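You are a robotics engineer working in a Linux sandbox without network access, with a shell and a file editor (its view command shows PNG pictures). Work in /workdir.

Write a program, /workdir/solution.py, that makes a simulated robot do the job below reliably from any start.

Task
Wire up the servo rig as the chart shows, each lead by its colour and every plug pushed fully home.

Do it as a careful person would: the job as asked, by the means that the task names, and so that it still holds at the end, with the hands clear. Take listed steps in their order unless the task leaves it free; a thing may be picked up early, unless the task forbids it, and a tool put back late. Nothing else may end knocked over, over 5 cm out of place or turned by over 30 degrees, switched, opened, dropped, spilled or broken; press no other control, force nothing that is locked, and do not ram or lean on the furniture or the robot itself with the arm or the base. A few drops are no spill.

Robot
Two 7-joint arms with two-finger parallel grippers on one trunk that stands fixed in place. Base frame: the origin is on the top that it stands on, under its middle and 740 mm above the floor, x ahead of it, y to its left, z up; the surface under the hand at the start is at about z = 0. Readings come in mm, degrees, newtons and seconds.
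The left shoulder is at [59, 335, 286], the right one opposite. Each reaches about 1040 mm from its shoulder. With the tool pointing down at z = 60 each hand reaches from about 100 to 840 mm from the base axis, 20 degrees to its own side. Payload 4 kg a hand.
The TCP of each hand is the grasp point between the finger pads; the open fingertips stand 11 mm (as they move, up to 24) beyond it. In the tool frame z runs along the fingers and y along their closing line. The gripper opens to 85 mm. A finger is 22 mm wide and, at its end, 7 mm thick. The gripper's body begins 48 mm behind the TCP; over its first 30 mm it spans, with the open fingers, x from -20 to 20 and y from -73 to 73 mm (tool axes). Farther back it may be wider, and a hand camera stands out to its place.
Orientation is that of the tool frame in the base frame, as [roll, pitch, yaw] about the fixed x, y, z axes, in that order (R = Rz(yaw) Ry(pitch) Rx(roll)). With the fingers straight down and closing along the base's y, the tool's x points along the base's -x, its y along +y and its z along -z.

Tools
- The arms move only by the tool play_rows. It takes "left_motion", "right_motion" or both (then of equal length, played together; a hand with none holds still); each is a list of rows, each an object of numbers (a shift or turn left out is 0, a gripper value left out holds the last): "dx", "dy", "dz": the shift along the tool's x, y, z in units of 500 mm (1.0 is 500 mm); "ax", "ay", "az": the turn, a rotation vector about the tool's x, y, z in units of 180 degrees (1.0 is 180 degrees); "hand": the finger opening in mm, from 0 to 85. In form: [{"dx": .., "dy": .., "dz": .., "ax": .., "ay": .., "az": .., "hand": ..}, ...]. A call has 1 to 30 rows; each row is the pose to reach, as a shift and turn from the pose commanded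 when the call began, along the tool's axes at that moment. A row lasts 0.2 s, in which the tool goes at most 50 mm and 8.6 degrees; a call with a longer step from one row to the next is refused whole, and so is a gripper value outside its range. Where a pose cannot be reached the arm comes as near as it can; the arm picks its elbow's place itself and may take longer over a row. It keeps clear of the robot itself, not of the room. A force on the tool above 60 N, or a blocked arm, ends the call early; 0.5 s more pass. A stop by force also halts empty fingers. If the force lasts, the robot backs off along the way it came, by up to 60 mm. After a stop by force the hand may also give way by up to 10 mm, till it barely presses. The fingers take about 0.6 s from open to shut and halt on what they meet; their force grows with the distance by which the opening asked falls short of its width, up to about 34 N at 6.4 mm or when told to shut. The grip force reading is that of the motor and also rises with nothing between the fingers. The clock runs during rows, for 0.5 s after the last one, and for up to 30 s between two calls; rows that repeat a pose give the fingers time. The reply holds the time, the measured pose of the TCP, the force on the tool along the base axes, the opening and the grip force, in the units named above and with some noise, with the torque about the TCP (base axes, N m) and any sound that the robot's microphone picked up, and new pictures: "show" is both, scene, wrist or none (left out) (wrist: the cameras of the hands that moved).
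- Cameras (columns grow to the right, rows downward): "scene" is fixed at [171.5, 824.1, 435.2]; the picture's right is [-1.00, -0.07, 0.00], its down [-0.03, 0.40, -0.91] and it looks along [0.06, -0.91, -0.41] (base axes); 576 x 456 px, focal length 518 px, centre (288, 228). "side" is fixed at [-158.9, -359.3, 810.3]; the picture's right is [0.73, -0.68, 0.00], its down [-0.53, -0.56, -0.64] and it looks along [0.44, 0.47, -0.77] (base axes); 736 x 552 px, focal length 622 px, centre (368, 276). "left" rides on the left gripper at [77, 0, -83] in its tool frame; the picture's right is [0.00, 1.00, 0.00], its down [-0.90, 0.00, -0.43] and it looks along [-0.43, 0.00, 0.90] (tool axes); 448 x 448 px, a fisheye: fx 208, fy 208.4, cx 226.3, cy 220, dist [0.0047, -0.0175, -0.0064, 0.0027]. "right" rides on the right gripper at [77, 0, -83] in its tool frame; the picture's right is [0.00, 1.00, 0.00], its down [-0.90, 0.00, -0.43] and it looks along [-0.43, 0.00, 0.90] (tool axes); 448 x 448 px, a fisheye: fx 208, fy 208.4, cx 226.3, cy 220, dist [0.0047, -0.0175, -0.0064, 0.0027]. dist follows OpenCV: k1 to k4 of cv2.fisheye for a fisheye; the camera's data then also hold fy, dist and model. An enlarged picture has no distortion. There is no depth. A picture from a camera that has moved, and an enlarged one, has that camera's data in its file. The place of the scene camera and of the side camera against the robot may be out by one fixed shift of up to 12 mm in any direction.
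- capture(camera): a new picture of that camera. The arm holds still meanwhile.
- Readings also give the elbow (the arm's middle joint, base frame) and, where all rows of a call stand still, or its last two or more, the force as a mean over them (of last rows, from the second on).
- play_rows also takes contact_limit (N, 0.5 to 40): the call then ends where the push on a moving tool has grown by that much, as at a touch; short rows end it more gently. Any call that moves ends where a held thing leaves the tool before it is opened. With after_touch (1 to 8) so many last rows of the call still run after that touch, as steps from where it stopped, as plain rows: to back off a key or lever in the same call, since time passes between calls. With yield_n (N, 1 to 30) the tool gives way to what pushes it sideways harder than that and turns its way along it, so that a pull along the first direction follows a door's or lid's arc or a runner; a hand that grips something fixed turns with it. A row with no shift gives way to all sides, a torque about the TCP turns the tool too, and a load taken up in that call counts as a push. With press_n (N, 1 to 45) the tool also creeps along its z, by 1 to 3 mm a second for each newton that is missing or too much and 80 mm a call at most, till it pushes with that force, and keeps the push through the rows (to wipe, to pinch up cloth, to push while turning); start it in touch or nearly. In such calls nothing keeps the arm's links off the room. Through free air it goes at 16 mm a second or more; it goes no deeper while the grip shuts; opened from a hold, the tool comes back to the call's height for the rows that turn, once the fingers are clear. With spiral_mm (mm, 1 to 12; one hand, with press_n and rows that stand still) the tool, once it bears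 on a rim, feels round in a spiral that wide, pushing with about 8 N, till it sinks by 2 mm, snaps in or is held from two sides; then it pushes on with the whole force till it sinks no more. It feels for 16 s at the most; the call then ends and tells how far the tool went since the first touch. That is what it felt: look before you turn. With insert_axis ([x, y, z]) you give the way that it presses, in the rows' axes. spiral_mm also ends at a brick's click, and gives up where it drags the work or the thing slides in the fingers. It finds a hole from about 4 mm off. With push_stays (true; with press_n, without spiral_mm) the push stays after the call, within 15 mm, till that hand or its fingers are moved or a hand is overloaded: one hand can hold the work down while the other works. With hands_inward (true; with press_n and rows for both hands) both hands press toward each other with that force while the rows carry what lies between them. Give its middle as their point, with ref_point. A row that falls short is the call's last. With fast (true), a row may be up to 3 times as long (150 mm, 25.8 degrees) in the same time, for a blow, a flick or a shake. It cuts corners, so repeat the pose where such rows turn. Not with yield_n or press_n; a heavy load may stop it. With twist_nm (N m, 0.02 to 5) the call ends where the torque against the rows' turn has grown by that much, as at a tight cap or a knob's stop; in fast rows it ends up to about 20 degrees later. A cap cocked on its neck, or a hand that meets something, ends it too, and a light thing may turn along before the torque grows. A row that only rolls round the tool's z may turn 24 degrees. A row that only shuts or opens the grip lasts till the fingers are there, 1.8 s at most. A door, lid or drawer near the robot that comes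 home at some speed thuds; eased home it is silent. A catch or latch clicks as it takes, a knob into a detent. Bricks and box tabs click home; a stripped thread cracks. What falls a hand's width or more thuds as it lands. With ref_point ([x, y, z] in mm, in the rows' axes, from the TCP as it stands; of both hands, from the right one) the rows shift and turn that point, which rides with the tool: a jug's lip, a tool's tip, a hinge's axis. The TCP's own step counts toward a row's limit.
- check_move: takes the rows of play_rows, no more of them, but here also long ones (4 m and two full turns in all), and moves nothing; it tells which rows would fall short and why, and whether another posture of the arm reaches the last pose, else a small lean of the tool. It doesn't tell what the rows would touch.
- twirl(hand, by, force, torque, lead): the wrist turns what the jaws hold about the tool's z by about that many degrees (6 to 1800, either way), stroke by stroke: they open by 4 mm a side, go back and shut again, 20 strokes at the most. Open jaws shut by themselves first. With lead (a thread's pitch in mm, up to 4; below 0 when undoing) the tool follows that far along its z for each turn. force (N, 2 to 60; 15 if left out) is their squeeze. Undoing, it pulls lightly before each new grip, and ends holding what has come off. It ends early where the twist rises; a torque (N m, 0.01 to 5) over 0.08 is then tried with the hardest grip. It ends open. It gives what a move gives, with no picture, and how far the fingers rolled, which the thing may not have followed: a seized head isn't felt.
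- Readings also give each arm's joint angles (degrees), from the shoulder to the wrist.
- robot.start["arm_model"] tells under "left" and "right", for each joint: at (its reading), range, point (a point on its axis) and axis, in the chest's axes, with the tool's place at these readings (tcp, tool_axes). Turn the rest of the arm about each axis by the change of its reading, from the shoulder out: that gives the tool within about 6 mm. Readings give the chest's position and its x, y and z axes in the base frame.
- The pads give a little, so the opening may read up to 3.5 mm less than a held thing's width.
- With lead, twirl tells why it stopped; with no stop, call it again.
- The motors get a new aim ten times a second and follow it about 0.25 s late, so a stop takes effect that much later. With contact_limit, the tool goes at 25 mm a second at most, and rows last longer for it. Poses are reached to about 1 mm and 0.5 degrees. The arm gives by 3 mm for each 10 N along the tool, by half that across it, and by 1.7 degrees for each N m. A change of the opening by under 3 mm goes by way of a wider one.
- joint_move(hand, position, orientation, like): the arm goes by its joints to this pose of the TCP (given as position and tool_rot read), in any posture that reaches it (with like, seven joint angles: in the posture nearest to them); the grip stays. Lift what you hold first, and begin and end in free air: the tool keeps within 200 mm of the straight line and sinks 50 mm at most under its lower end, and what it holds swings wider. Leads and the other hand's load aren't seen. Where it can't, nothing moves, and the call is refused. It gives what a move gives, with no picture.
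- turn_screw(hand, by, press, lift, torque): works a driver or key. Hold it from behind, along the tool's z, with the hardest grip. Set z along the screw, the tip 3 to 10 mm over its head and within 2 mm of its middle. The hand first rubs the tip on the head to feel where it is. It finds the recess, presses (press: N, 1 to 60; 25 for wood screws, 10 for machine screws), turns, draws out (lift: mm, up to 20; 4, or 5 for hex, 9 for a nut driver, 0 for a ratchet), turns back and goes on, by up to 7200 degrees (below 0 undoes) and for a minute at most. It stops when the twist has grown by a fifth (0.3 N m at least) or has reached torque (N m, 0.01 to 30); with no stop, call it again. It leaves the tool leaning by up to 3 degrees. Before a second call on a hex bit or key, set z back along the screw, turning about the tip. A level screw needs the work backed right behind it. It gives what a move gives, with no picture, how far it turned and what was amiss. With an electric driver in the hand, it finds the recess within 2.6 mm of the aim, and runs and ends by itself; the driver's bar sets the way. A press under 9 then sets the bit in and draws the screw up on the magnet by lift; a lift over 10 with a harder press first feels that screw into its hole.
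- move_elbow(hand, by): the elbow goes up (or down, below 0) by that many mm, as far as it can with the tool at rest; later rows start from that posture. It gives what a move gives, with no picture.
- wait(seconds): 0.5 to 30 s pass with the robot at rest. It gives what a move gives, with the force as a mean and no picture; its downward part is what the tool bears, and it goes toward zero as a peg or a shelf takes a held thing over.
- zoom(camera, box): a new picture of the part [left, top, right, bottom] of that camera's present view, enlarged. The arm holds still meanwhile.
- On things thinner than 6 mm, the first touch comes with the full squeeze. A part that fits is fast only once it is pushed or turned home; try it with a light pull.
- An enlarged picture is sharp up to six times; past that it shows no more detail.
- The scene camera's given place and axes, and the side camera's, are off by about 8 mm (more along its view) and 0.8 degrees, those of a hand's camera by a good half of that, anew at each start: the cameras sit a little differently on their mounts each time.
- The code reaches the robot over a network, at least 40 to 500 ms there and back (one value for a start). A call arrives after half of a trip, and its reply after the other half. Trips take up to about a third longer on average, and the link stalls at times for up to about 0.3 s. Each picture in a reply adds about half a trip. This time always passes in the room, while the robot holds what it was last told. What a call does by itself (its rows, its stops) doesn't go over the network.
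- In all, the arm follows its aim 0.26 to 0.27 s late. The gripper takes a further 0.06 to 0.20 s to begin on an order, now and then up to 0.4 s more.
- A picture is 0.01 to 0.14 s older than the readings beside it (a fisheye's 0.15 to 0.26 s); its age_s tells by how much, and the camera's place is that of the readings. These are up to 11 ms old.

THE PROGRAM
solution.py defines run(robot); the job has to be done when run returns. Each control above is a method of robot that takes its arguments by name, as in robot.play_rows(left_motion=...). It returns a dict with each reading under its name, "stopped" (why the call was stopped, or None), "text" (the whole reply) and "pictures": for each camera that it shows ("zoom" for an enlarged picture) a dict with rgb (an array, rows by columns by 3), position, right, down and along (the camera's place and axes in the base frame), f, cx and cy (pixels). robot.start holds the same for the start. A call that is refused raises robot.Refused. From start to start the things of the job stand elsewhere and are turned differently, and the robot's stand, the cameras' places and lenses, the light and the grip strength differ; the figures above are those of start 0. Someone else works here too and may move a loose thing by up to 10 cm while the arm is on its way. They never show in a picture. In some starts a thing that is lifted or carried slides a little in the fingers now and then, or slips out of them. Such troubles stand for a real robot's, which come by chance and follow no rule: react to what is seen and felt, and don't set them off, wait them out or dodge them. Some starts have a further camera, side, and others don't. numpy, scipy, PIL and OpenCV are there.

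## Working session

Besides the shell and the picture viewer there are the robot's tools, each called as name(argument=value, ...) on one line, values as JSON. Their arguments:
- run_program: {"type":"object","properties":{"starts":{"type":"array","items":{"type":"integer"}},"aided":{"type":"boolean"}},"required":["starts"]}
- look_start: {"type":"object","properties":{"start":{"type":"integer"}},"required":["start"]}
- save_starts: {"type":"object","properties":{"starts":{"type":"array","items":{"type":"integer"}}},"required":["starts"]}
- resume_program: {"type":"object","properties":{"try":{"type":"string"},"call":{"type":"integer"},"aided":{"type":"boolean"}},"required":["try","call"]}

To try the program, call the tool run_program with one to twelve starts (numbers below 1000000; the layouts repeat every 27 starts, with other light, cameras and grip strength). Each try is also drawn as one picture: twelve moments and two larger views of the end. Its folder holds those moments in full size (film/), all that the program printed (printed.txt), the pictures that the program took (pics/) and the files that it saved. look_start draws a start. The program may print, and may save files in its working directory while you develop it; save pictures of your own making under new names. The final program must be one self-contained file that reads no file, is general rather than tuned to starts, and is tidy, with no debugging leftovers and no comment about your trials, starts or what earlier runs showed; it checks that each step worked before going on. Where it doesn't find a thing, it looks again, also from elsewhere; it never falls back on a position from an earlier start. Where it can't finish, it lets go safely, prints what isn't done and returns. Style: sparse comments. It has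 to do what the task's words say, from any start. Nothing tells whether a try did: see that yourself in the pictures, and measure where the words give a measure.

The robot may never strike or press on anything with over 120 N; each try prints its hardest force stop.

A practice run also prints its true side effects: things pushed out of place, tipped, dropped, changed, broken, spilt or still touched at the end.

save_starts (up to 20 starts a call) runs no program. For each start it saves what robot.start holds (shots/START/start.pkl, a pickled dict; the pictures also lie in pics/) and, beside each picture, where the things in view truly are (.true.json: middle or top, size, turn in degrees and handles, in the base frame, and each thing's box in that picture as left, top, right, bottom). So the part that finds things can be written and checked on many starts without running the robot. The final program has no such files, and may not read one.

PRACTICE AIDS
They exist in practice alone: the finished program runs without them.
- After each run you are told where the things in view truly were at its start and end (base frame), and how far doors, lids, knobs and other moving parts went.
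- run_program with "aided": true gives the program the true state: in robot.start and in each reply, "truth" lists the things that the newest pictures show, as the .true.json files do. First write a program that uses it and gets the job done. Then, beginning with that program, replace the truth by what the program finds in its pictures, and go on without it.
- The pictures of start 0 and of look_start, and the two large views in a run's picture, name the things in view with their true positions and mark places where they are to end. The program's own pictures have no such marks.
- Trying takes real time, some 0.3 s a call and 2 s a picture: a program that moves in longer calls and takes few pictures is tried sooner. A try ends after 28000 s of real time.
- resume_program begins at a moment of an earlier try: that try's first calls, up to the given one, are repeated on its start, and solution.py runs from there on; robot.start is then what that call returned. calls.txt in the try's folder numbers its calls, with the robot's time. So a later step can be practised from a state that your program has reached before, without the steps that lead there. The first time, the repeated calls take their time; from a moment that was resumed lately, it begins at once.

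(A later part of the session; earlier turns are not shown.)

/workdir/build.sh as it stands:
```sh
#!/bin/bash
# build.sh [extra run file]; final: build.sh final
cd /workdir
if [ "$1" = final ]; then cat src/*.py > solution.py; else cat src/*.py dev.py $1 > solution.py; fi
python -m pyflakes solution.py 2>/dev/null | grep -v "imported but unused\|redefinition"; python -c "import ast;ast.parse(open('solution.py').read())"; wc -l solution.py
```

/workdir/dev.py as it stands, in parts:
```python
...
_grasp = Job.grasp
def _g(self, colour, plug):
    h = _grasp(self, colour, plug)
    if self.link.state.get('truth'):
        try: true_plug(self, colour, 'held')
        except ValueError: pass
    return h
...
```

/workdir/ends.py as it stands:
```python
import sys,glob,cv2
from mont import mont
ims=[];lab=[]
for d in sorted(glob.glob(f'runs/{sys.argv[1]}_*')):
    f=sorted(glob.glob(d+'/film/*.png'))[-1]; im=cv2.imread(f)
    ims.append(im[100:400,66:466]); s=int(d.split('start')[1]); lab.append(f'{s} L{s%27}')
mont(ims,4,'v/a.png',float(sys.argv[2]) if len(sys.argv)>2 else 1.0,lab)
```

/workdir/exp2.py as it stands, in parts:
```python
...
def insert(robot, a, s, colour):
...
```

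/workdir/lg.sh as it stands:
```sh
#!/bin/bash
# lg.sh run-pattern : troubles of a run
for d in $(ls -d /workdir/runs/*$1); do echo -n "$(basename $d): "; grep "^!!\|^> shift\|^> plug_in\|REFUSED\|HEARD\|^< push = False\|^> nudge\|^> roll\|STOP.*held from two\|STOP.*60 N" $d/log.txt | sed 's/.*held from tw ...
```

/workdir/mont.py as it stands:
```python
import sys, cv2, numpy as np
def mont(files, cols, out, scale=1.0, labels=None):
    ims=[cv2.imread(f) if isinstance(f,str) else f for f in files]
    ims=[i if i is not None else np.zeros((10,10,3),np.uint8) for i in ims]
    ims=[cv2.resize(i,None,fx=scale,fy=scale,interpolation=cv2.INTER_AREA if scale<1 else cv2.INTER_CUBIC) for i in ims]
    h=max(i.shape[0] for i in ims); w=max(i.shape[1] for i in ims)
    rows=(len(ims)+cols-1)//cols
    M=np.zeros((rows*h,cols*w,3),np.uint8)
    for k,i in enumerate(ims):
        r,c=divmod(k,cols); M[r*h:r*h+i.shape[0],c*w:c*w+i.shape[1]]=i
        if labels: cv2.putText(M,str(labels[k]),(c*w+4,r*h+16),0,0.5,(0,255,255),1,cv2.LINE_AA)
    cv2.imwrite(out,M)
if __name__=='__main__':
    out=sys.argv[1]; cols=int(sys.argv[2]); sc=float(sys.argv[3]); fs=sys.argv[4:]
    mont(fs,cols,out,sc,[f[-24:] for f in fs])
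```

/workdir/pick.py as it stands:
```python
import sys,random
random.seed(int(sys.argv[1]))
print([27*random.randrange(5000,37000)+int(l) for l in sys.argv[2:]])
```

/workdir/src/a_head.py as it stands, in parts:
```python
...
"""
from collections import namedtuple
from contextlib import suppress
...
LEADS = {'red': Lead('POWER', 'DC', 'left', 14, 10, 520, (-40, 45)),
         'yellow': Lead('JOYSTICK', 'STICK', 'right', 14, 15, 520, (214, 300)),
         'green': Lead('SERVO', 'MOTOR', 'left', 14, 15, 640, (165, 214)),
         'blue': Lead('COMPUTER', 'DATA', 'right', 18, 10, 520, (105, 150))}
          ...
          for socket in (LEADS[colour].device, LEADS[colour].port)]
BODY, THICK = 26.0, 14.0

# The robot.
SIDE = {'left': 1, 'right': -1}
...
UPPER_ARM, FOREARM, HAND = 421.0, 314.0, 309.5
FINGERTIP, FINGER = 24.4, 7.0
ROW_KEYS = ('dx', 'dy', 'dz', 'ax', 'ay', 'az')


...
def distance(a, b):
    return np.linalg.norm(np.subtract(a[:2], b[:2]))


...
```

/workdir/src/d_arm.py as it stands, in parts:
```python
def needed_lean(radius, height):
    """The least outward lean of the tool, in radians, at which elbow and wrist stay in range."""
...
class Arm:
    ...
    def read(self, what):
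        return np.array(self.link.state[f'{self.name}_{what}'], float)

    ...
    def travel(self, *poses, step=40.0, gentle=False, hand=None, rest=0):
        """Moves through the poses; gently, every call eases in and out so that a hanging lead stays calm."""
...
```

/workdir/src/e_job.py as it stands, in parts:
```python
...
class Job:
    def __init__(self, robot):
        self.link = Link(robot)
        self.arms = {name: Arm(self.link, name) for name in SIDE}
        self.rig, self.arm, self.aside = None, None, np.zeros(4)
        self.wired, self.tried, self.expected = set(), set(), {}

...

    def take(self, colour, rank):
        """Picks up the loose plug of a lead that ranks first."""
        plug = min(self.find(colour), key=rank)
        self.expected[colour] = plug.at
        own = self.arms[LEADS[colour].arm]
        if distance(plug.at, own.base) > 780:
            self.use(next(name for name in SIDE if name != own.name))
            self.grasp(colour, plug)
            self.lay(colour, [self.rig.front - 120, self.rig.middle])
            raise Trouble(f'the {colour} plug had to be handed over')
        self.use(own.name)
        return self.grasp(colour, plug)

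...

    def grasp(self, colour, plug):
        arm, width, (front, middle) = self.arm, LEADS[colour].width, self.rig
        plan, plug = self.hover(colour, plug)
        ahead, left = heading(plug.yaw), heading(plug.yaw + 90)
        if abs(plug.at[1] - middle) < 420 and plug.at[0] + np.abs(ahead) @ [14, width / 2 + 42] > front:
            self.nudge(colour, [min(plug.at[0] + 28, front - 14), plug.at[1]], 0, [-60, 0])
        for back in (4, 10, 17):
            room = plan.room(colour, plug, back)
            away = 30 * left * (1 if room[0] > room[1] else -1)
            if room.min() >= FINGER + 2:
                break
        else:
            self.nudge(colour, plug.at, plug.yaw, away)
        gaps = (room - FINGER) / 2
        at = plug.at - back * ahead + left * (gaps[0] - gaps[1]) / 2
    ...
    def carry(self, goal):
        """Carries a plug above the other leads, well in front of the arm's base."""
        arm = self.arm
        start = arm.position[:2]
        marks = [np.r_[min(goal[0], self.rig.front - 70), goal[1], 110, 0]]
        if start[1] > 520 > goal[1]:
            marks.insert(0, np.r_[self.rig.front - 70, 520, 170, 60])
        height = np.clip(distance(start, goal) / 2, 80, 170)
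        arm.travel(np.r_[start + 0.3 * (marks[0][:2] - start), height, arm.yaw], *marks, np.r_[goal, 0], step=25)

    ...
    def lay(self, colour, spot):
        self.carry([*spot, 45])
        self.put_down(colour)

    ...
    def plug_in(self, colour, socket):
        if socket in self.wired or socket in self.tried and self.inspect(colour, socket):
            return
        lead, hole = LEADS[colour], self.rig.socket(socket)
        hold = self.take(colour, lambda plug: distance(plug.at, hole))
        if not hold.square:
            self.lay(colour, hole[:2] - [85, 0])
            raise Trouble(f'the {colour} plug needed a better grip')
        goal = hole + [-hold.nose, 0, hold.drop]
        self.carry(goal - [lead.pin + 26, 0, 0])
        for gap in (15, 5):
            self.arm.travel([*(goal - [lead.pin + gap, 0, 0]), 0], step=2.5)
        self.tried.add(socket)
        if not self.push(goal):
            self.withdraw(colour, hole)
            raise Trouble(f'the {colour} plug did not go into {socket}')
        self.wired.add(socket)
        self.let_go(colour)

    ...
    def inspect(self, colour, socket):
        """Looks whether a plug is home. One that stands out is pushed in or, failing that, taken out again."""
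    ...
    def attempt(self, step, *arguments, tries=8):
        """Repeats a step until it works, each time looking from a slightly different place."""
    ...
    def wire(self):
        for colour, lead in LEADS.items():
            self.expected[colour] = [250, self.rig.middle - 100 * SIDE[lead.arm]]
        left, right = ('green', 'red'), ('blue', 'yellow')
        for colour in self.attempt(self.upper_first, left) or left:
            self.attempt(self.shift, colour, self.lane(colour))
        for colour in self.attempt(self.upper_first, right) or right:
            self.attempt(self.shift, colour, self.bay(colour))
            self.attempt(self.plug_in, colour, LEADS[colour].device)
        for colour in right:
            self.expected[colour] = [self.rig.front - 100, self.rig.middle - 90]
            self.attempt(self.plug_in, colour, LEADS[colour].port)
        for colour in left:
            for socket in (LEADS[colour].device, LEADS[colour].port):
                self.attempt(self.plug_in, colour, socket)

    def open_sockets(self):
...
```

View /workdir/v/a.png

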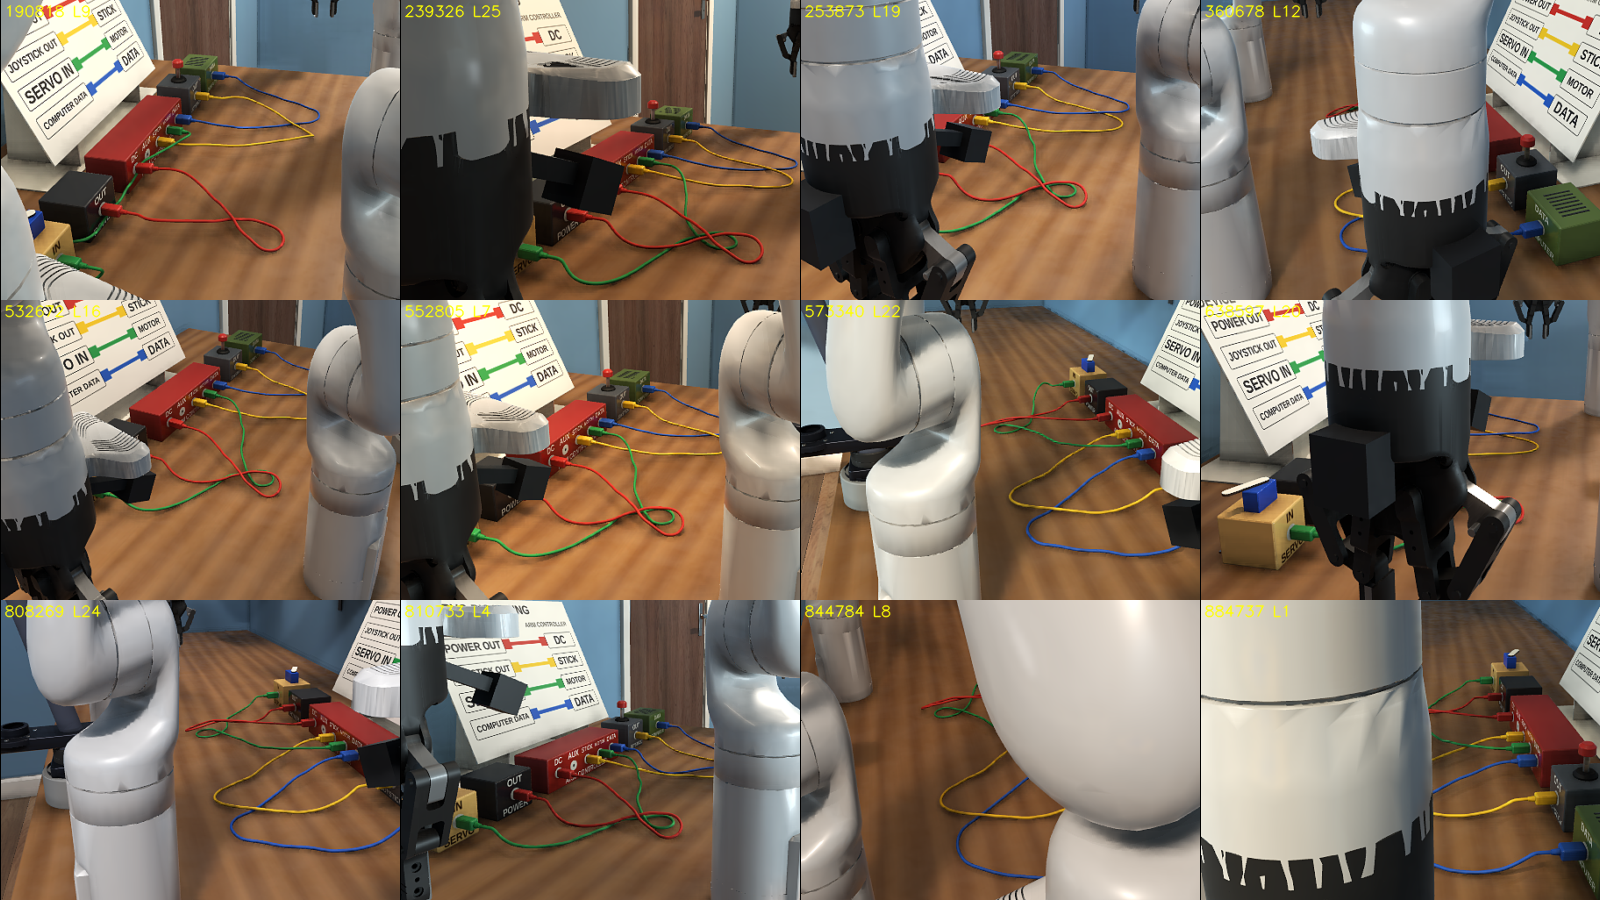

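```bash
cd /workdir && awk '/^> plug_in/{s=$3" "$4} /^< grasp/{g=$0} /^> push/{p=$0} /^  #/{l=$0} /^< push/{print s, g, p, "=>", substr(l,1,95), $4}' runs/032_start190818/log.txt | sed 's/< grasp = //; s/> push//; s/  */ /g; s/ o [0-9].* \(True\|False\)$/ \1/' | sed -n '7,60p' | cut -c1-150; python - <<'E'
import numpy as np,json,glob
exec(open('/workdir/src/a_head.py').read()); exec(open('/workdir/src/d_arm.py').read())
for z in (20,50,130,170): print(z,[(r,round(np.degrees(needed_lean(r,z)),1)) for r in (150,180,200,220,245)])
E
```

```text
red POWER [17.00 19.50 True] [428.2 140. 49.5] => #269 661s l 8 [427.9 140.4 50.6] [179. -5. 178.] F [-3. -0. -1.] False
red POWER [17.00 17.40 True] [428.2 140. 47.4] => #297 716s l 8 [426.9 140.9 48.4] [180. -3. 178.] F [-2. -1. -0.] False
red POWER [17.00 17.40 True] [428.2 140. 47.4] => #328 786s l 8 [427.9 140.4 48.7] [179. -5. 179.] F [-1. -1. -0.] False
red POWER [17.00 17.50 True] [428.2 140. 47.5] => #357 849s l 8 [428.2 140.5 49.7] [180. -5. 179.] F [-2. -0. -1.] False
red POWER [17.00 17.20 True] [428.2 140. 47.2] => #386 904s l 8 [427.8 140.8 48.9] [-180. -4. 178.] F [-1. 0. 0.] False
red POWER [17.00 17.30 True] [428.2 140. 47.3] => #417 971s l 8 [427.9 140.8 49.9] [180. -6. 178.] F [-2. -0. -1.] False
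red POWER [17.00 18.10 True] [428.2 140. 48.1] => #446 1032s l 8 [427.9 140.6 50.2] [179. -5. 178.] F [-1. -0. -0.] False
red POWER [17.00 17.50 True] [428.2 140. 47.5] => #475 1094s l 8 [427.6 140.1 49.4] [179. -5. 179.] F [-2. 0. -0.] False
red DC [17.00 17.20 True] [428.2 30. 47.2] => #502 1155s l 7 [429.4 29.9 49.1] [179. -6. 180.] F [-1. 0. 0.] False
red DC [17.00 18.20 True] [428.2 30. 48.2] => #530 1216s l 7 [429.5 30.8 50.9] [180. -7. 178.] F [-2. 1. 1.] False
red DC [17.00 18.00 True] [428.2 30. 48. ] => #560 1284s l 7 [428.9 31.1 51.2] [-180. -8. 178.] F [-2. 1. 0.] False
red DC [17.00 18.30 True] [428.2 30. 48.3] => #588 1345s l 7 [429.5 31. 51.3] [180. -8. 177.] F [-1. -1. -1.] False
red DC [17.00 18.40 True] [428.2 30. 48.4] => #616 1404s l 7 [430.1 30.5 52.5] [180. -11. 179.] F [-19. 3. 7.] False
red DC [17.00 17.80 True] [428.2 30. 47.8] => #646 1474s l 7 [429.5 30.7 50.7] [180. -7. 178.] F [-2. -0. -1.] False
red DC [17.00 17.60 True] [428.2 30. 47.6] => #674 1534s l 7 [429.1 30.6 50.4] [179. -6. 178.] F [-2. -1. -1.] False
red DC [17.00 17.70 True] [428.2 30. 47.7] => #702 1598s l 8 [428.2 30.4 50. ] [178. -6. 178.] F [-2. 1. -1.] False
red POWER [17.00 17.90 True] [428.2 140. 47.9] => #764 1723s l 7 [429.2 140.7 50.6] [180. -7. 178.] F [-0. -1. -2.] False
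red POWER [17.00 17.60 True] [428.2 140. 47.6] => #793 1785s l 7 [429.4 140.6 49.8] [179. -6. 178.] F [-1. 0. -1.] False
red POWER [17.00 17.50 True] [428.2 140. 47.5] => #824 1853s l 8 [428. 140.9 49.9] [179. -6. 178.] F [-2. 0. -0.] False
red POWER [17.00 17.40 True] [428.2 140. 47.4] => #853 1914s l 7 [430.4 140.5 51. ] [179. -10. 178.] F [-1. -0. -1.] False
red POWER [17.00 17.30 True] [428.2 140. 47.3] => #882 1975s l 7 [428.9 140.6 49.9] [179. -6. 178.] F [-1. -1. -0.] False
red POWER [17.00 17.40 True] [428.2 140. 47.4] => #913 2042s l 7 [429.4 140.1 49.8] [179. -6. 180.] F [-1. -0. -0.] False
red POWER [17.00 17.20 True] [428.2 140. 47.2] => #942 2101s l 7 [429.5 140.3 50.5] [180. -8. 180.] F [-2. 1. -0.] False
red POWER [17.00 17.50 True] [428.2 140. 47.5] => #971 2162s l 7 [429.5 141.1 50.1] [-179. -7. 178.] F [-1. 0. -1.] False
red DC [17.00 17.40 True] [428.2 30. 47.4] => #1002 2234s l 7 [428.8 30.5 49.7] [179. -6. 178.] F [-1. -0. 0.] False
red DC [17.00 18.10 True] [428.2 30. 48.1] => #1030 2294s l 7 [429.4 30.9 51.4] [179. -8. 178.] F [-2. -0. 1.] False
red DC [17.00 18.00 True] [428.2 30. 48. ] => #1060 2363s l 7 [429.9 30.6 50.7] [179. -6. 178.] F [-2. 1. -1.] False
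red DC [17.00 18.20 True] [428.2 30. 48.2] => #1088 2426s l 7 [429.9 29.9 51.3] [178. -8. 179.] F [-1. 0. -0.] False
red DC [17.00 17.70 True] [428.2 30. 47.7] => #1116 2481s l 8 [426.5 30.8 47.3] [180. -3. 178.] F [-2. -0. -1.] False
red DC [17.00 18.40 True] [428.2 30. 48.4] => #1146 2552s l 7 [429.3 30.9 51.1] [180. -7. 178.] F [-2. -0. -0.] False
red DC [17.00 17.80 True] [428.2 30. 47.8] => #1174 2612s l 7 [429.6 30.8 50.2] [180. -6. 178.] F [-1. 0. 0.] False
red DC [17.00 18.50 True] [428.2 30. 48.5] => #1202 2674s l 7 [429.1 29.8 50.4] [178. -5. 179.] F [-1. -1. -1.] False
red POWER [17.00 17.90 True] [428.2 140. 47.9] => #1262 2787s l 15 [429.5 140.5 48.3] [-180. -0. 180.] F [-0. -0. 1.] True
red DC [17.00 17.30 True] [428.2 30. 47.3] => #1287 2846s l 7 [430.9 30. 52.3] [178. -11. 178.] F [-17. 3. 5.] False
red DC [17.00 18.10 True] [428.2 30. 48.1] => #1315 2909s l 6 [431.1 30.9 52.1] [-180. -10. 178.] F [-18. 2. 6.] False
red DC [17.00 17.50 True] [428.2 30. 47.5] => #1345 2975s l 7 [429. 30.7 49.3] [179. -4. 178.] F [-1. 0. -0.] False
red DC [17.00 17.90 True] [428.2 30. 47.9] => #1373 3038s l 6 [431.1 30.4 51.2] [179. -9. 178.] F [-18. 4. 5.] True
20 [(150, np.float64(-18.8)), (180, np.float64(-12.8)), (200, np.float64(-8.8)), (220, np.float64(-5.0)), (245, np.float64(-0.2))]
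50 [(150, np.float64(-17.5)), (180, np.float64(-11.5)), (200, np.float64(-7.5)), (220, np.float64(-3.7)), (245, np.float64(0.0))]
130 [(150, np.float64(-9.5)), (180, np.float64(-3.5)), (200, np.float64(0.0)), (220, np.float64(0.0)), (245, np.float64(0.0))]
170 [(150, np.float64(-1.8)), (180, np.float64(0.0)), (200, np.float64(0.0)), (220, np.float64(0.0)), (245, np.float64(0.0))]
```

```bash
cd /workdir && rm -rf /tmp/src_032 && cp -r src /tmp/src_032 && grep -n "AISLE\|pushes" src/*.py; python - <<'E'
import re
p='src/e_job.py'; s=open(p).read()
def rep(a,b):
    global s
    assert s.count(a)==1,(a,s.count(a))
    s=s.replace(a,b)
rep("""        if start[1] > 520 > goal[1]:
            marks.insert(0, np.r_[self.rig.front - 70, 520, 170, 60])
""","""        if start[1] > goal[1] + 150:
            marks[:0] = [AISLE, min(start[1] - 100, 520), 170, 60], [AISLE, goal[1], 130, 0]
""")
rep("""arm.travel(np.r_[start + 0.3 * (marks[0][:2] - start), height, arm.yaw], *marks, np.r_[goal, 0], step=25)""",
    """arm.travel(np.r_[start + 0.3 * (marks[0][:2] - start), height, arm.yaw], *marks, np.r_[goal, 0], step=25)""")
rep('''"""Carries a plug above the other leads, well in front of the arm's base."""''','''"""Carries a plug above the other leads, so that its cable trails well clear of the boxes."""''')
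rep("""        for colour in left:
            for socket in (LEADS[colour].device, LEADS[colour].port):
                self.attempt(self.plug_in, colour, socket)
""","""        # With the far end plugged in first, the slack falls toward the robot and not round the boxes.
        for colour in left:
            lead = LEADS[colour]
            self.attempt(self.plug_in, colour, lead.port)
            self.expected[colour] = [AISLE, self.rig.socket(lead.port)[1] + lead.hang - 100]
            self.attempt(self.plug_in, colour, lead.device)
""")
rep("self.wired, self.tried, self.expected = set(), set(), {}","self.wired, self.pushes, self.expected = set(), Counter(), {}")
rep("if socket in self.wired or socket in self.tried and self.inspect(colour, socket):","if socket in self.wired or self.pushes[socket] and self.inspect(colour, socket):")
rep("        self.tried.add(socket)\n","        self.pushes[socket] += 1\n")
rep("""        hold = self.take(colour, lambda plug: distance(plug.at, hole))
""","""        # Every other push is made with the fingers farther back, in case a cable lies between them and the box.
        hold = self.take(colour, lambda plug: distance(plug.at, hole), GRIPS[self.pushes[socket] % 2:])
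""")
rep("def take(self, colour, rank):","def take(self, colour, rank, grips=GRIPS):")
rep("""            self.grasp(colour, plug)
            self.lay(""","""            self.grasp(colour, plug, GRIPS)
            self.lay(""")
rep("return self.grasp(colour, plug)","return self.grasp(colour, plug, grips)")
rep("def grasp(self, colour, plug):","def grasp(self, colour, plug, grips):")
rep("for back in (4, 10, 17):","for back in grips:")
open(p,'w').write(s)
p='src/a_head.py'; s=open(p).read()
rep("from collections import namedtuple","from collections import Counter, namedtuple")
rep("BODY, THICK = 26.0, 14.0\n","BODY, THICK = 26.0, 14.0\nGRIPS = (4, 10, 17)  # how far behind its middle a plug may be held\n")
rep("FINGERTIP, FINGER = 24.4, 7.0\n","FINGERTIP, FINGER = 24.4, 7.0\nAISLE = 310.0  # the x at which a hand passes between its own base and the rig\n")
open(p,'w').write(s)
p='dev.py'; s=open(p).read()
rep("""def _g(self, colour, plug):
    h = _grasp(self, colour, plug)""","""def _g(self, colour, plug, *a):
    h = _grasp(self, colour, plug, *a)""")
open(p,'w').write(s)
E
./build.sh; python pick.py 2 9 9 12 15 25 26 0 2 3 5 6 10
```

```text
941 solution.py
[980838, 898623, 973578, 886182, 185056, 216053, 210087, 454439, 874182, 284585, 786138, 850726]
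```

run_program(starts=[190818,980838,973578,886182,185056,216053,210087,454439,874182,284585,786138,850726])

```text
start 190818: the program ran to its end; ended at 720 s after 312 calls; force stops 0; side effects: none; picture: runs/033_start190818/film.png
truly, at the start (base frame, mm): red lead middle [200.0, -307.0, 5.0]; red plug middle [188.0, -166.0, 7.0], turned -8.0 degrees; red plug middle [235.0, -158.0, 7.0], turned -15.0 degrees; yellow lead middle [179.0, 70.0, 3.0]; yellow plug middle [175.0, -81.0, 7.0], turned -173.0 degrees; yellow plug middle [218.0, -75.0, 7.0], turned -173.0 degrees; green lead middle [230.0, -274.0, 3.0]; green plug middle [333.0, -137.0, 7.0], turned -58.0 degrees; green plug middle [354.0, -140.0, 7.0], turned -33.0 degrees; blue lead middle [384.0, 99.0, 3.0]; blue plug middle [314.0, -32.0, 7.0], turned 160.0 degrees; blue plug middle [355.0, -47.0, 7.0], turned 160.0 degrees; wiring chart middle [630.0, -124.0, 161.0], turned -88.0 degrees; purple t-shirt middle [617.0, 450.0, 345.0]
truly, at the end (base frame, mm): red lead middle [290.0, 86.0, 18.0]; red plug middle [431.0, 30.0, 30.0], turned -90.0 degrees; red plug middle [431.0, 140.0, 30.0], turned 90.0 degrees; yellow lead middle [295.0, -171.0, 9.0]; yellow plug middle [434.0, -260.0, 30.0], turned -90.0 degrees; yellow plug middle [433.0, -60.0, 30.0], turned -90.0 degrees; green lead middle [329.0, 88.0, 16.0]; green plug middle [433.0, 250.0, 30.0], turned 90.0 degrees; green plug middle [433.0, -105.0, 30.0], turned -90.0 degrees; blue lead middle [296.0, -268.0, 10.0]; blue plug middle [431.0, -375.0, 30.0], turned -90.0 degrees; blue plug middle [431.0, -150.0, 30.0], turned -89.0 degrees
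All eight plugs are home.

start 980838: the program ran to its end; ended at 639 s after 339 calls; force stops 0; side effects: none; picture: runs/033_start980838/film.png
truly, at the start (base frame, mm): red lead middle [200.0, -307.0, 5.0]; red plug middle [188.0, -166.0, 7.0], turned -8.0 degrees; red plug middle [235.0, -158.0, 7.0], turned -15.0 degrees; yellow lead middle [179.0, 70.0, 3.0]; yellow plug middle [175.0, -81.0, 7.0], turned -173.0 degrees; yellow plug middle [218.0, -75.0, 7.0], turned -173.0 degrees; green lead middle [230.0, -274.0, 3.0]; green plug middle [333.0, -137.0, 7.0], turned -58.0 degrees; green plug middle [354.0, -140.0, 7.0], turned -33.0 degrees; blue lead middle [384.0, 99.0, 3.0]; blue plug middle [314.0, -32.0, 7.0], turned 160.0 degrees; blue plug middle [355.0, -47.0, 7.0], turned 160.0 degrees; wiring chart middle [630.0, -124.0, 161.0], turned -88.0 degrees; purple t-shirt middle [617.0, 450.0, 345.0]
truly, at the end (base frame, mm): red lead middle [292.0, 86.0, 17.0]; red plug middle [431.0, 30.0, 30.0], turned -90.0 degrees; red plug middle [431.0, 140.0, 30.0], turned 90.0 degrees; yellow lead middle [295.0, -171.0, 8.0]; yellow plug middle [433.0, -260.0, 30.0], turned -90.0 degrees; yellow plug middle [433.0, -60.0, 30.0], turned -90.0 degrees; green lead middle [312.0, 118.0, 12.0]; green plug middle [433.0, 250.0, 30.0], turned 90.0 degrees; green plug middle [433.0, -105.0, 30.0], turned -90.0 degrees; blue lead middle [296.0, -269.0, 9.0]; blue plug middle [431.0, -375.0, 30.0], turned -90.0 degrees; blue plug middle [431.0, -150.0, 30.0], turned -90.0 degrees
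All eight plugs are home.

start 973578: the program ran to its end; ended at 662 s after 336 calls; force stops 0; side effects: none; picture: runs/033_start973578/film.png
truly, at the start (base frame, mm): red lead middle [265.0, -351.0, 3.0]; red plug middle [241.0, -204.0, 7.0], turned 1.0 degrees; red plug middle [285.0, -204.0, 7.0], turned 1.0 degrees; yellow lead middle [275.0, 34.0, 3.0]; yellow plug middle [209.0, -94.0, 7.0], turned 149.0 degrees; yellow plug middle [246.0, -117.0, 7.0], turned 149.0 degrees; green lead middle [318.0, -275.0, 3.0]; green plug middle [309.0, -96.0, 7.0], turned -38.0 degrees; green plug middle [344.0, -123.0, 7.0], turned -38.0 degrees; blue lead middle [355.0, 168.0, 3.0]; blue plug middle [340.0, 21.0, 7.0], turned -177.0 degrees; blue plug middle [383.0, 23.0, 7.0], turned -177.0 degrees; wiring chart middle [631.0, -60.0, 161.0], turned -91.0 degrees; purple t-shirt middle [617.0, 450.0, 345.0]
truly, at the end (base frame, mm): red lead middle [291.0, 87.0, 17.0]; red plug middle [431.0, 30.0, 30.0], turned -90.0 degrees; red plug middle [431.0, 140.0, 30.0], turned 90.0 degrees; yellow lead middle [297.0, -180.0, 10.0]; yellow plug middle [433.0, -260.0, 30.0], turned -90.0 degrees; yellow plug middle [433.0, -60.0, 30.0], turned -90.0 degrees; green lead middle [291.0, 97.0, 13.0]; green plug middle [433.0, -105.0, 30.0], turned -104.0 degrees; green plug middle [433.0, 250.0, 30.0], turned 90.0 degrees; blue lead middle [296.0, -271.0, 10.0]; blue plug middle [431.0, -375.0, 30.0], turned -90.0 degrees; blue plug middle [431.0, -150.0, 30.0], turned -90.0 degrees
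All eight plugs are home.

start 886182: the program ran to its end; ended at 564 s after 296 calls; force stops 0; side effects: none; picture: runs/033_start886182/film.png
truly, at the start (base frame, mm): red lead middle [248.0, -244.0, 3.0]; red plug middle [214.0, -99.0, 7.0], turned 4.0 degrees; red plug middle [258.0, -96.0, 7.0], turned 4.0 degrees; yellow lead middle [218.0, 231.0, 3.0]; yellow plug middle [223.0, 80.0, 7.0], turned -170.0 degrees; yellow plug middle [266.0, 88.0, 7.0], turned -170.0 degrees; green lead middle [406.0, -370.0, 3.0]; green plug middle [349.0, -198.0, 7.0], turned 11.0 degrees; green plug middle [392.0, -190.0, 7.0], turned 11.0 degrees; blue lead middle [327.0, 239.0, 3.0]; blue plug middle [361.0, 94.0, 7.0], turned -158.0 degrees; blue plug middle [402.0, 110.0, 7.0], turned -158.0 degrees; wiring chart middle [627.0, -47.0, 161.0], turned -89.0 degrees; light switch rocker middle [734.0, -550.0, 403.0], turned to 7.0 degrees (shut -7.0, open 7.0); purple t-shirt middle [617.0, 450.0, 345.0]
truly, at the end (base frame, mm): red lead middle [291.0, 86.0, 16.0]; red plug middle [431.0, 30.0, 30.0], turned -90.0 degrees; red plug middle [431.0, 140.0, 30.0], turned 90.0 degrees; yellow lead middle [295.0, -171.0, 8.0]; yellow plug middle [433.0, -260.0, 30.0], turned -90.0 degrees; yellow plug middle [433.0, -60.0, 30.0], turned -90.0 degrees; green lead middle [292.0, 86.0, 14.0]; green plug middle [433.0, -105.0, 30.0], turned -90.0 degrees; green plug middle [433.0, 250.0, 30.0], turned 90.0 degrees; blue lead middle [296.0, -270.0, 10.0]; blue plug middle [431.0, -375.0, 30.0], turned -90.0 degrees; blue plug middle [431.0, -150.0, 30.0], turned -90.0 degrees
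truly, parts that move: light switch rocker turns from -7 (shut) to 7 (open) degrees: 7 at the start, 7 to 7 on the way, 7 at the end
All eight plugs are home.

start 185056: the program ran to its end; ended at 578 s after 296 calls; force stops 0; side effects: none; picture: runs/033_start185056/film.png
truly, at the start (base frame, mm): red lead middle [343.0, -358.0, 3.0]; red plug middle [291.0, -219.0, 7.0], turned 12.0 degrees; red plug middle [334.0, -210.0, 7.0], turned 12.0 degrees; yellow lead middle [287.0, 30.0, 3.0]; yellow plug middle [202.0, -95.0, 7.0], turned 154.0 degrees; yellow plug middle [242.0, -114.0, 7.0], turned 154.0 degrees; green lead middle [358.0, -296.0, 4.0]; green plug middle [348.0, -121.0, 7.0], turned -4.0 degrees; green plug middle [392.0, -124.0, 7.0], turned -4.0 degrees; blue lead middle [299.0, 191.0, 3.0]; blue plug middle [357.0, 55.0, 7.0], turned -149.0 degrees; blue plug middle [395.0, 77.0, 7.0], turned -149.0 degrees; wiring chart middle [640.0, -37.0, 161.0], turned -90.0 degrees
truly, at the end (base frame, mm): red lead middle [292.0, 98.0, 15.0]; red plug middle [431.0, 30.0, 30.0], turned -90.0 degrees; red plug middle [431.0, 140.0, 29.0], turned 90.0 degrees; yellow lead middle [295.0, -169.0, 9.0]; yellow plug middle [434.0, -260.0, 30.0], turned -90.0 degrees; yellow plug middle [433.0, -60.0, 30.0], turned -90.0 degrees; green lead middle [283.0, 93.0, 13.0]; green plug middle [433.0, -105.0, 30.0], turned -90.0 degrees; green plug middle [433.0, 250.0, 30.0], turned 90.0 degrees; blue lead middle [296.0, -270.0, 9.0]; blue plug middle [431.0, -375.0, 30.0], turned -90.0 degrees; blue plug middle [431.0, -150.0, 30.0], turned -90.0 degrees
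All eight plugs are home.

start 216053: the program ran to its end; ended at 577 s after 281 calls; force stops 0; side effects: none; picture: runs/033_start216053/film.png
truly, at the start (base frame, mm): red lead middle [246.0, -363.0, 3.0]; red plug middle [225.0, -216.0, 7.0], turned 0.0 degrees; red plug middle [269.0, -216.0, 7.0], turned 0.0 degrees; yellow lead middle [298.0, 229.0, 3.0]; yellow plug middle [253.0, 82.0, 7.0], turned 169.0 degrees; yellow plug middle [298.0, 81.0, 7.0], turned 179.0 degrees; green lead middle [325.0, -260.0, 3.0]; green plug middle [299.0, -82.0, 7.0], turned 1.0 degrees; green plug middle [343.0, -80.0, 7.0], turned 1.0 degrees; blue lead middle [367.0, 213.0, 4.0]; blue plug middle [364.0, 65.0, 7.0], turned -172.0 degrees; blue plug middle [407.0, 69.0, 7.0], turned -172.0 degrees; wiring chart middle [633.0, -48.0, 161.0], turned -91.0 degrees; purple t-shirt middle [618.0, 450.0, 345.0]
truly, at the end (base frame, mm): red lead middle [291.0, 90.0, 16.0]; red plug middle [431.0, 30.0, 30.0], turned -90.0 degrees; red plug middle [431.0, 140.0, 29.0], turned 90.0 degrees; yellow lead middle [294.0, -165.0, 9.0]; yellow plug middle [433.0, -260.0, 30.0], turned -90.0 degrees; yellow plug middle [433.0, -60.0, 30.0], turned -90.0 degrees; green lead middle [284.0, 83.0, 13.0]; green plug middle [433.0, -105.0, 30.0], turned -90.0 degrees; green plug middle [433.0, 250.0, 30.0], turned 90.0 degrees; blue lead middle [296.0, -270.0, 10.0]; blue plug middle [431.0, -375.0, 30.0], turned -90.0 degrees; blue plug middle [431.0, -150.0, 30.0], turned -90.0 degrees
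All eight plugs are home.

start 210087: the program ran to its end; ended at 568 s after 281 calls; force stops 0; side effects: none; picture: runs/033_start210087/film.png
truly, at the start (base frame, mm): red lead middle [257.0, -244.0, 3.0]; red plug middle [176.0, -120.0, 7.0], turned 20.0 degrees; red plug middle [216.0, -101.0, 7.0], turned 23.0 degrees; yellow lead middle [196.0, 208.0, 3.0]; yellow plug middle [186.0, 57.0, 7.0], turned -175.0 degrees; yellow plug middle [230.0, 61.0, 7.0], turned -175.0 degrees; green lead middle [248.0, -156.0, 4.0]; green plug middle [273.0, 24.0, 7.0], turned -17.0 degrees; green plug middle [315.0, 11.0, 7.0], turned -10.0 degrees; blue lead middle [329.0, 331.0, 3.0]; blue plug middle [273.0, 193.0, 7.0], turned 166.0 degrees; blue plug middle [316.0, 183.0, 7.0], turned 166.0 degrees; purple t-shirt middle [567.0, 550.0, 345.0]; wiring chart middle [580.0, 98.0, 161.0], turned -88.0 degrees; light switch rocker middle [684.0, -450.0, 403.0], turned to 7.0 degrees (shut -7.0, open 7.0)
truly, at the end (base frame, mm): red lead middle [242.0, 195.0, 16.0]; red plug middle [381.0, 130.0, 30.0], turned -90.0 degrees; red plug middle [381.0, 240.0, 30.0], turned 90.0 degrees; yellow lead middle [245.0, -70.0, 8.0]; yellow plug middle [384.0, -160.0, 30.0], turned -90.0 degrees; yellow plug middle [383.0, 40.0, 30.0], turned -90.0 degrees; green lead middle [234.0, 183.0, 13.0]; green plug middle [383.0, -5.0, 30.0], turned -90.0 degrees; green plug middle [383.0, 350.0, 30.0], turned 90.0 degrees; blue lead middle [246.0, -168.0, 9.0]; blue plug middle [381.0, -275.0, 30.0], turned -90.0 degrees; blue plug middle [381.0, -50.0, 30.0], turned -90.0 degrees
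truly, parts that move: light switch rocker turns from -7 (shut) to 7 (open) degrees: 7 at the start, 7 to 7 on the way, 7 at the end
All eight plugs are home.

start 454439: the program ran to its end; ended at 582 s after 288 calls; force stops 0; side effects: none; picture: runs/033_start454439/film.png
truly, at the start (base frame, mm): red lead middle [126.0, -111.0, 3.0]; red plug middle [188.0, 24.0, 7.0], turned -33.0 degrees; red plug middle [225.0, 0.0, 7.0], turned -33.0 degrees; yellow lead middle [287.0, 282.0, 3.0]; yellow plug middle [235.0, 140.0, 7.0], turned 168.0 degrees; yellow plug middle [278.0, 131.0, 7.0], turned 168.0 degrees; green lead middle [344.0, -280.0, 3.0]; green plug middle [339.0, -100.0, 7.0], turned -5.0 degrees; green plug middle [383.0, -104.0, 7.0], turned -5.0 degrees; blue lead middle [366.0, 208.0, 3.0]; blue plug middle [362.0, 59.0, 7.0], turned -173.0 degrees; blue plug middle [405.0, 64.0, 7.0], turned -173.0 degrees; wiring chart middle [632.0, 16.0, 161.0], turned -91.0 degrees; purple t-shirt middle [618.0, 550.0, 345.0]
truly, at the end (base frame, mm): red lead middle [292.0, 188.0, 17.0]; red plug middle [431.0, 130.0, 30.0], turned -90.0 degrees; red plug middle [431.0, 240.0, 30.0], turned 90.0 degrees; yellow lead middle [295.0, -70.0, 8.0]; yellow plug middle [433.0, -160.0, 30.0], turned -90.0 degrees; yellow plug middle [433.0, 40.0, 30.0], turned -90.0 degrees; green lead middle [284.0, 183.0, 13.0]; green plug middle [433.0, -5.0, 30.0], turned -90.0 degrees; green plug middle [433.0, 350.0, 30.0], turned 90.0 degrees; blue lead middle [296.0, -169.0, 10.0]; blue plug middle [431.0, -275.0, 30.0], turned -90.0 degrees; blue plug middle [431.0, -50.0, 31.0], turned -90.0 degrees; purple t-shirt middle [618.0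, 550.0, 345.0]
truly, parts that move: light switch rocker turns from -7 (shut) to 7 (open) degrees: 7 at the start, 7 to 7 on the way, 7 at the end
All eight plugs are home.

start 874182: the program ran to its end; ended at 578 s after 295 calls; force stops 0; side effects: none; picture: runs/033_start874182/film.png
truly, at the start (base frame, mm): red lead middle [201.0, -184.0, 3.0]; red plug middle [185.0, -36.0, 7.0], turned -3.0 degrees; red plug middle [229.0, -38.0, 7.0], turned -3.0 degrees; yellow lead middle [240.0, 219.0, 4.0]; yellow plug middle [189.0, 74.0, 7.0], turned 177.0 degrees; yellow plug middle [241.0, 70.0, 7.0], turned 166.0 degrees; green lead middle [373.0, -238.0, 3.0]; green plug middle [372.0, -73.0, 7.0], turned 16.0 degrees; green plug middle [414.0, -61.0, 7.0], turned 16.0 degrees; blue lead middle [269.0, 136.0, 4.0]; blue plug middle [341.0, 6.0, 7.0], turned -143.0 degrees; blue plug middle [376.0, 33.0, 7.0], turned -144.0 degrees; purple t-shirt middle [617.0, 550.0, 345.0]; wiring chart middle [642.0, 40.0, 161.0], turned -90.0 degrees
truly, at the end (base frame, mm): red lead middle [291.0, 192.0, 16.0]; red plug middle [431.0, 130.0, 30.0], turned -90.0 degrees; red plug middle [431.0, 240.0, 30.0], turned 90.0 degrees; yellow lead middle [295.0, -69.0, 8.0]; yellow plug middle [433.0, -160.0, 30.0], turned -90.0 degrees; yellow plug middle [433.0, 40.0, 30.0], turned -90.0 degrees; green lead middle [288.0, 175.0, 19.0]; green plug middle [433.0, -5.0, 30.0], turned -90.0 degrees; green plug middle [433.0, 350.0, 30.0], turned 90.0 degrees; blue lead middle [296.0, -170.0, 9.0]; blue plug middle [431.0, -275.0, 30.0], turned -90.0 degrees; blue plug middle [431.0, -50.0, 30.0], turned -90.0 degrees; purple t-shirt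 middle [617.0, 550.0, 345.0]
All eight plugs are home.

start 284585: the program ran to its end; ended at 627 s after 285 calls; force stops 0; side effects: none; picture: runs/033_start284585/film.png
truly, at the start (base frame, mm): red lead middle [249.0, -244.0, 4.0]; red plug middle [156.0, -135.0, 7.0], turned 24.0 degrees; red plug middle [190.0, -103.0, 7.0], turned 31.0 degrees; yellow lead middle [203.0, 302.0, 3.0]; yellow plug middle [164.0, 156.0, 7.0], turned 174.0 degrees; yellow plug middle [208.0, 151.0, 7.0], turned 174.0 degrees; green lead middle [222.0, -307.0, 3.0]; green plug middle [254.0, -136.0, 7.0], turned -27.0 degrees; green plug middle [311.0, -141.0, 7.0], turned -13.0 degrees; blue lead middle [282.0, 142.0, 3.0]; blue plug middle [278.0, -6.0, 7.0], turned -173.0 degrees; blue plug middle [321.0, -1.0, 7.0], turned -173.0 degrees; wiring chart middle [593.0, -10.0, 161.0], turned -90.0 degrees; purple t-shirt middle [567.0, 500.0, 345.0]
truly, at the end (base frame, mm): red lead middle [325.0, 197.0, 19.0]; red plug middle [381.0, 190.0, 30.0], turned 90.0 degrees; red plug middle [381.0, 80.0, 30.0], turned 90.0 degrees; yellow lead middle [245.0, -119.0, 8.0]; yellow plug middle [384.0, -210.0, 30.0], turned -90.0 degrees; yellow plug middle [383.0, -10.0, 30.0], turned -90.0 degrees; green lead middle [232.0, 134.0, 12.0]; green plug middle [383.0, -55.0, 30.0], turned -90.0 degrees; green plug middle [383.0, 300.0, 30.0], turned 90.0 degrees; blue lead middle [246.0, -216.0, 9.0]; blue plug middle [381.0, -325.0, 30.0], turned -90.0 degrees; blue plug middle [381.0, -100.0, 30.0], turned -90.0 degrees; purple t-shirt middle [567.0, 500.0, 345.0]
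All eight plugs are home.

start 786138: the program ran to its end; ended at 634 s after 280 calls; force stops 0; side effects: none; picture: runs/033_start786138/film.png
truly, at the start (base frame, mm): red lead middle [249.0, -166.0, 3.0]; red plug middle [207.0, -23.0, 7.0], turned 8.0 degrees; red plug middle [251.0, -17.0, 7.0], turned 8.0 degrees; yellow lead middle [193.0, 277.0, 3.0]; yellow plug middle [227.0, 130.0, 7.0], turned -158.0 degrees; yellow plug middle [268.0, 146.0, 7.0], turned -158.0 degrees; green lead middle [377.0, -228.0, 3.0]; green plug middle [373.0, -63.0, 7.0], turned 18.0 degrees; green plug middle [415.0, -49.0, 7.0], turned 18.0 degrees; blue lead middle [390.0, 333.0, 3.0]; blue plug middle [359.0, 195.0, 7.0], turned 162.0 degrees; blue plug middle [401.0, 182.0, 7.0], turned 162.0 degrees; purple t-shirt middle [617.0, 550.0, 345.0]; wiring chart middle [633.0, 56.0, 161.0], turned -92.0 degrees; light switch rocker middle [734.0, -450.0, 403.0], turned to 7.0 degrees (shut -7.0, open 7.0)
truly, at the end (base frame, mm): red lead middle [291.0, 190.0, 17.0]; red plug middle [431.0, 130.0, 30.0], turned -90.0 degrees; red plug middle [431.0, 240.0, 30.0], turned 90.0 degrees; yellow lead middle [295.0, -69.0, 9.0]; yellow plug middle [433.0, -160.0, 30.0], turned -90.0 degrees; yellow plug middle [433.0, 40.0, 30.0], turned -90.0 degrees; green lead middle [290.0, 174.0, 19.0]; green plug middle [433.0, -5.0, 30.0], turned -90.0 degrees; green plug middle [433.0, 350.0, 30.0], turned 90.0 degrees; blue lead middle [298.0, -180.0, 9.0]; blue plug middle [431.0, -275.0, 30.0], turned -90.0 degrees; blue plug middle [431.0, -50.0, 30.0], turned -90.0 degrees; purple t-shirt middle [617.0, 550.0, 345.0]
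truly, parts that move: light switch rocker turns from -7 (shut) to 7 (open) degrees: 7 at the start, 7 to 7 on the way, 7 at the end
All eight plugs are home.

start 850726: the program ran to its end; ended at 590 s after 310 calls; force stops 0; side effects: none; picture: runs/033_start850726/film.png
truly, at the start (base frame, mm): red lead middle [191.0, -178.0, 3.0]; red plug middle [209.0, -31.0, 7.0], turned -16.0 degrees; red plug middle [252.0, -43.0, 7.0], turned -16.0 degrees; yellow lead middle [199.0, 228.0, 3.0]; yellow plug middle [181.0, 78.0, 7.0], turned -178.0 degrees; yellow plug middle [225.0, 80.0, 7.0], turned -178.0 degrees; green lead middle [283.0, -262.0, 3.0]; green plug middle [307.0, -83.0, 7.0], turned -15.0 degrees; green plug middle [349.0, -94.0, 7.0], turned -15.0 degrees; blue lead middle [293.0, 202.0, 3.0]; blue plug middle [299.0, 54.0, 7.0], turned -169.0 degrees; blue plug middle [342.0, 62.0, 7.0], turned -169.0 degrees; wiring chart middle [625.0, -91.0, 161.0], turned -90.0 degrees; purple t-shirt middle [617.0, 500.0, 345.0]; light switch rocker middle [734.0, -500.0, 403.0], turned to 7.0 degrees (shut -7.0, open 7.0)
truly, at the end (base frame, mm): red lead middle [292.0, 141.0, 16.0]; red plug middle [431.0, 80.0, 30.0], turned -90.0 degrees; red plug middle [431.0, 190.0, 30.0], turned 90.0 degrees; yellow lead middle [295.0, -121.0, 8.0]; yellow plug middle [434.0, -210.0, 30.0], turned -90.0 degrees; yellow plug middle [433.0, -10.0, 30.0], turned -90.0 degrees; green lead middle [284.0, 132.0, 14.0]; green plug middle [433.0, -55.0, 30.0], turned -90.0 degrees; green plug middle [433.0, 300.0, 30.0], turned 90.0 degrees; blue lead middle [296.0, -219.0, 9.0]; blue plug middle [431.0, -325.0, 30.0], turned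 -91.0 degrees; blue plug middle [431.0, -100.0, 30.0], turned -90.0 degrees
truly, parts that move: light switch rocker turns from -7 (shut) to 7 (open) degrees: 7 at the start, 7 to 7 on the way, 7 at the end
All eight plugs are home.
```

```bash
cd /workdir && ./lg.sh '033_*'; python ends.py 033
```

```text
033_start185056: ~yellow  !! grasp the fingers closed on 0 mm and not on the yellow plug | 
033_start190818: ~green  > nudge green [ 334.2 -139. ] -69.20 [-28.  -10.7] |  !! nudge there was no room to grip the green plug | ~green  > nudge green [ 315.6 -143.4] -71.53 [-28.5  -9.5] |  !! nudge there was no room to grip the green plug | 
033_start210087: 
033_start216053: 
033_start284585: 
033_start454439: +DATA spiral | 
033_start786138: +JOYSTICK spiral | 
033_start850726: 
033_start874182: +JOYSTICK spiral | +SERVO spiral | +DC spiral | 
033_start886182: +POWER !! plug_in the red plug needed a better grip | 
033_start973578: +MOTOR spiral |  < push = False |  !! plug_in the green plug did not go into MOTOR | +MOTOR spiral | +POWER !! plug_in the red plug needed a better grip | 
033_start980838: ~green  > nudge green [ 331.9 -139.4] -70.67 [-28.3  -9.9] |  !! nudge there was no room to grip the green plug | ~green  > nudge green [ 315.9 -139.2] -70.52 [-28.3 -10. ] |  !! nudge there was no room to grip the green plug | +STICK spiral | +POWER !! plug_in the red plug needed a better grip | 
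```

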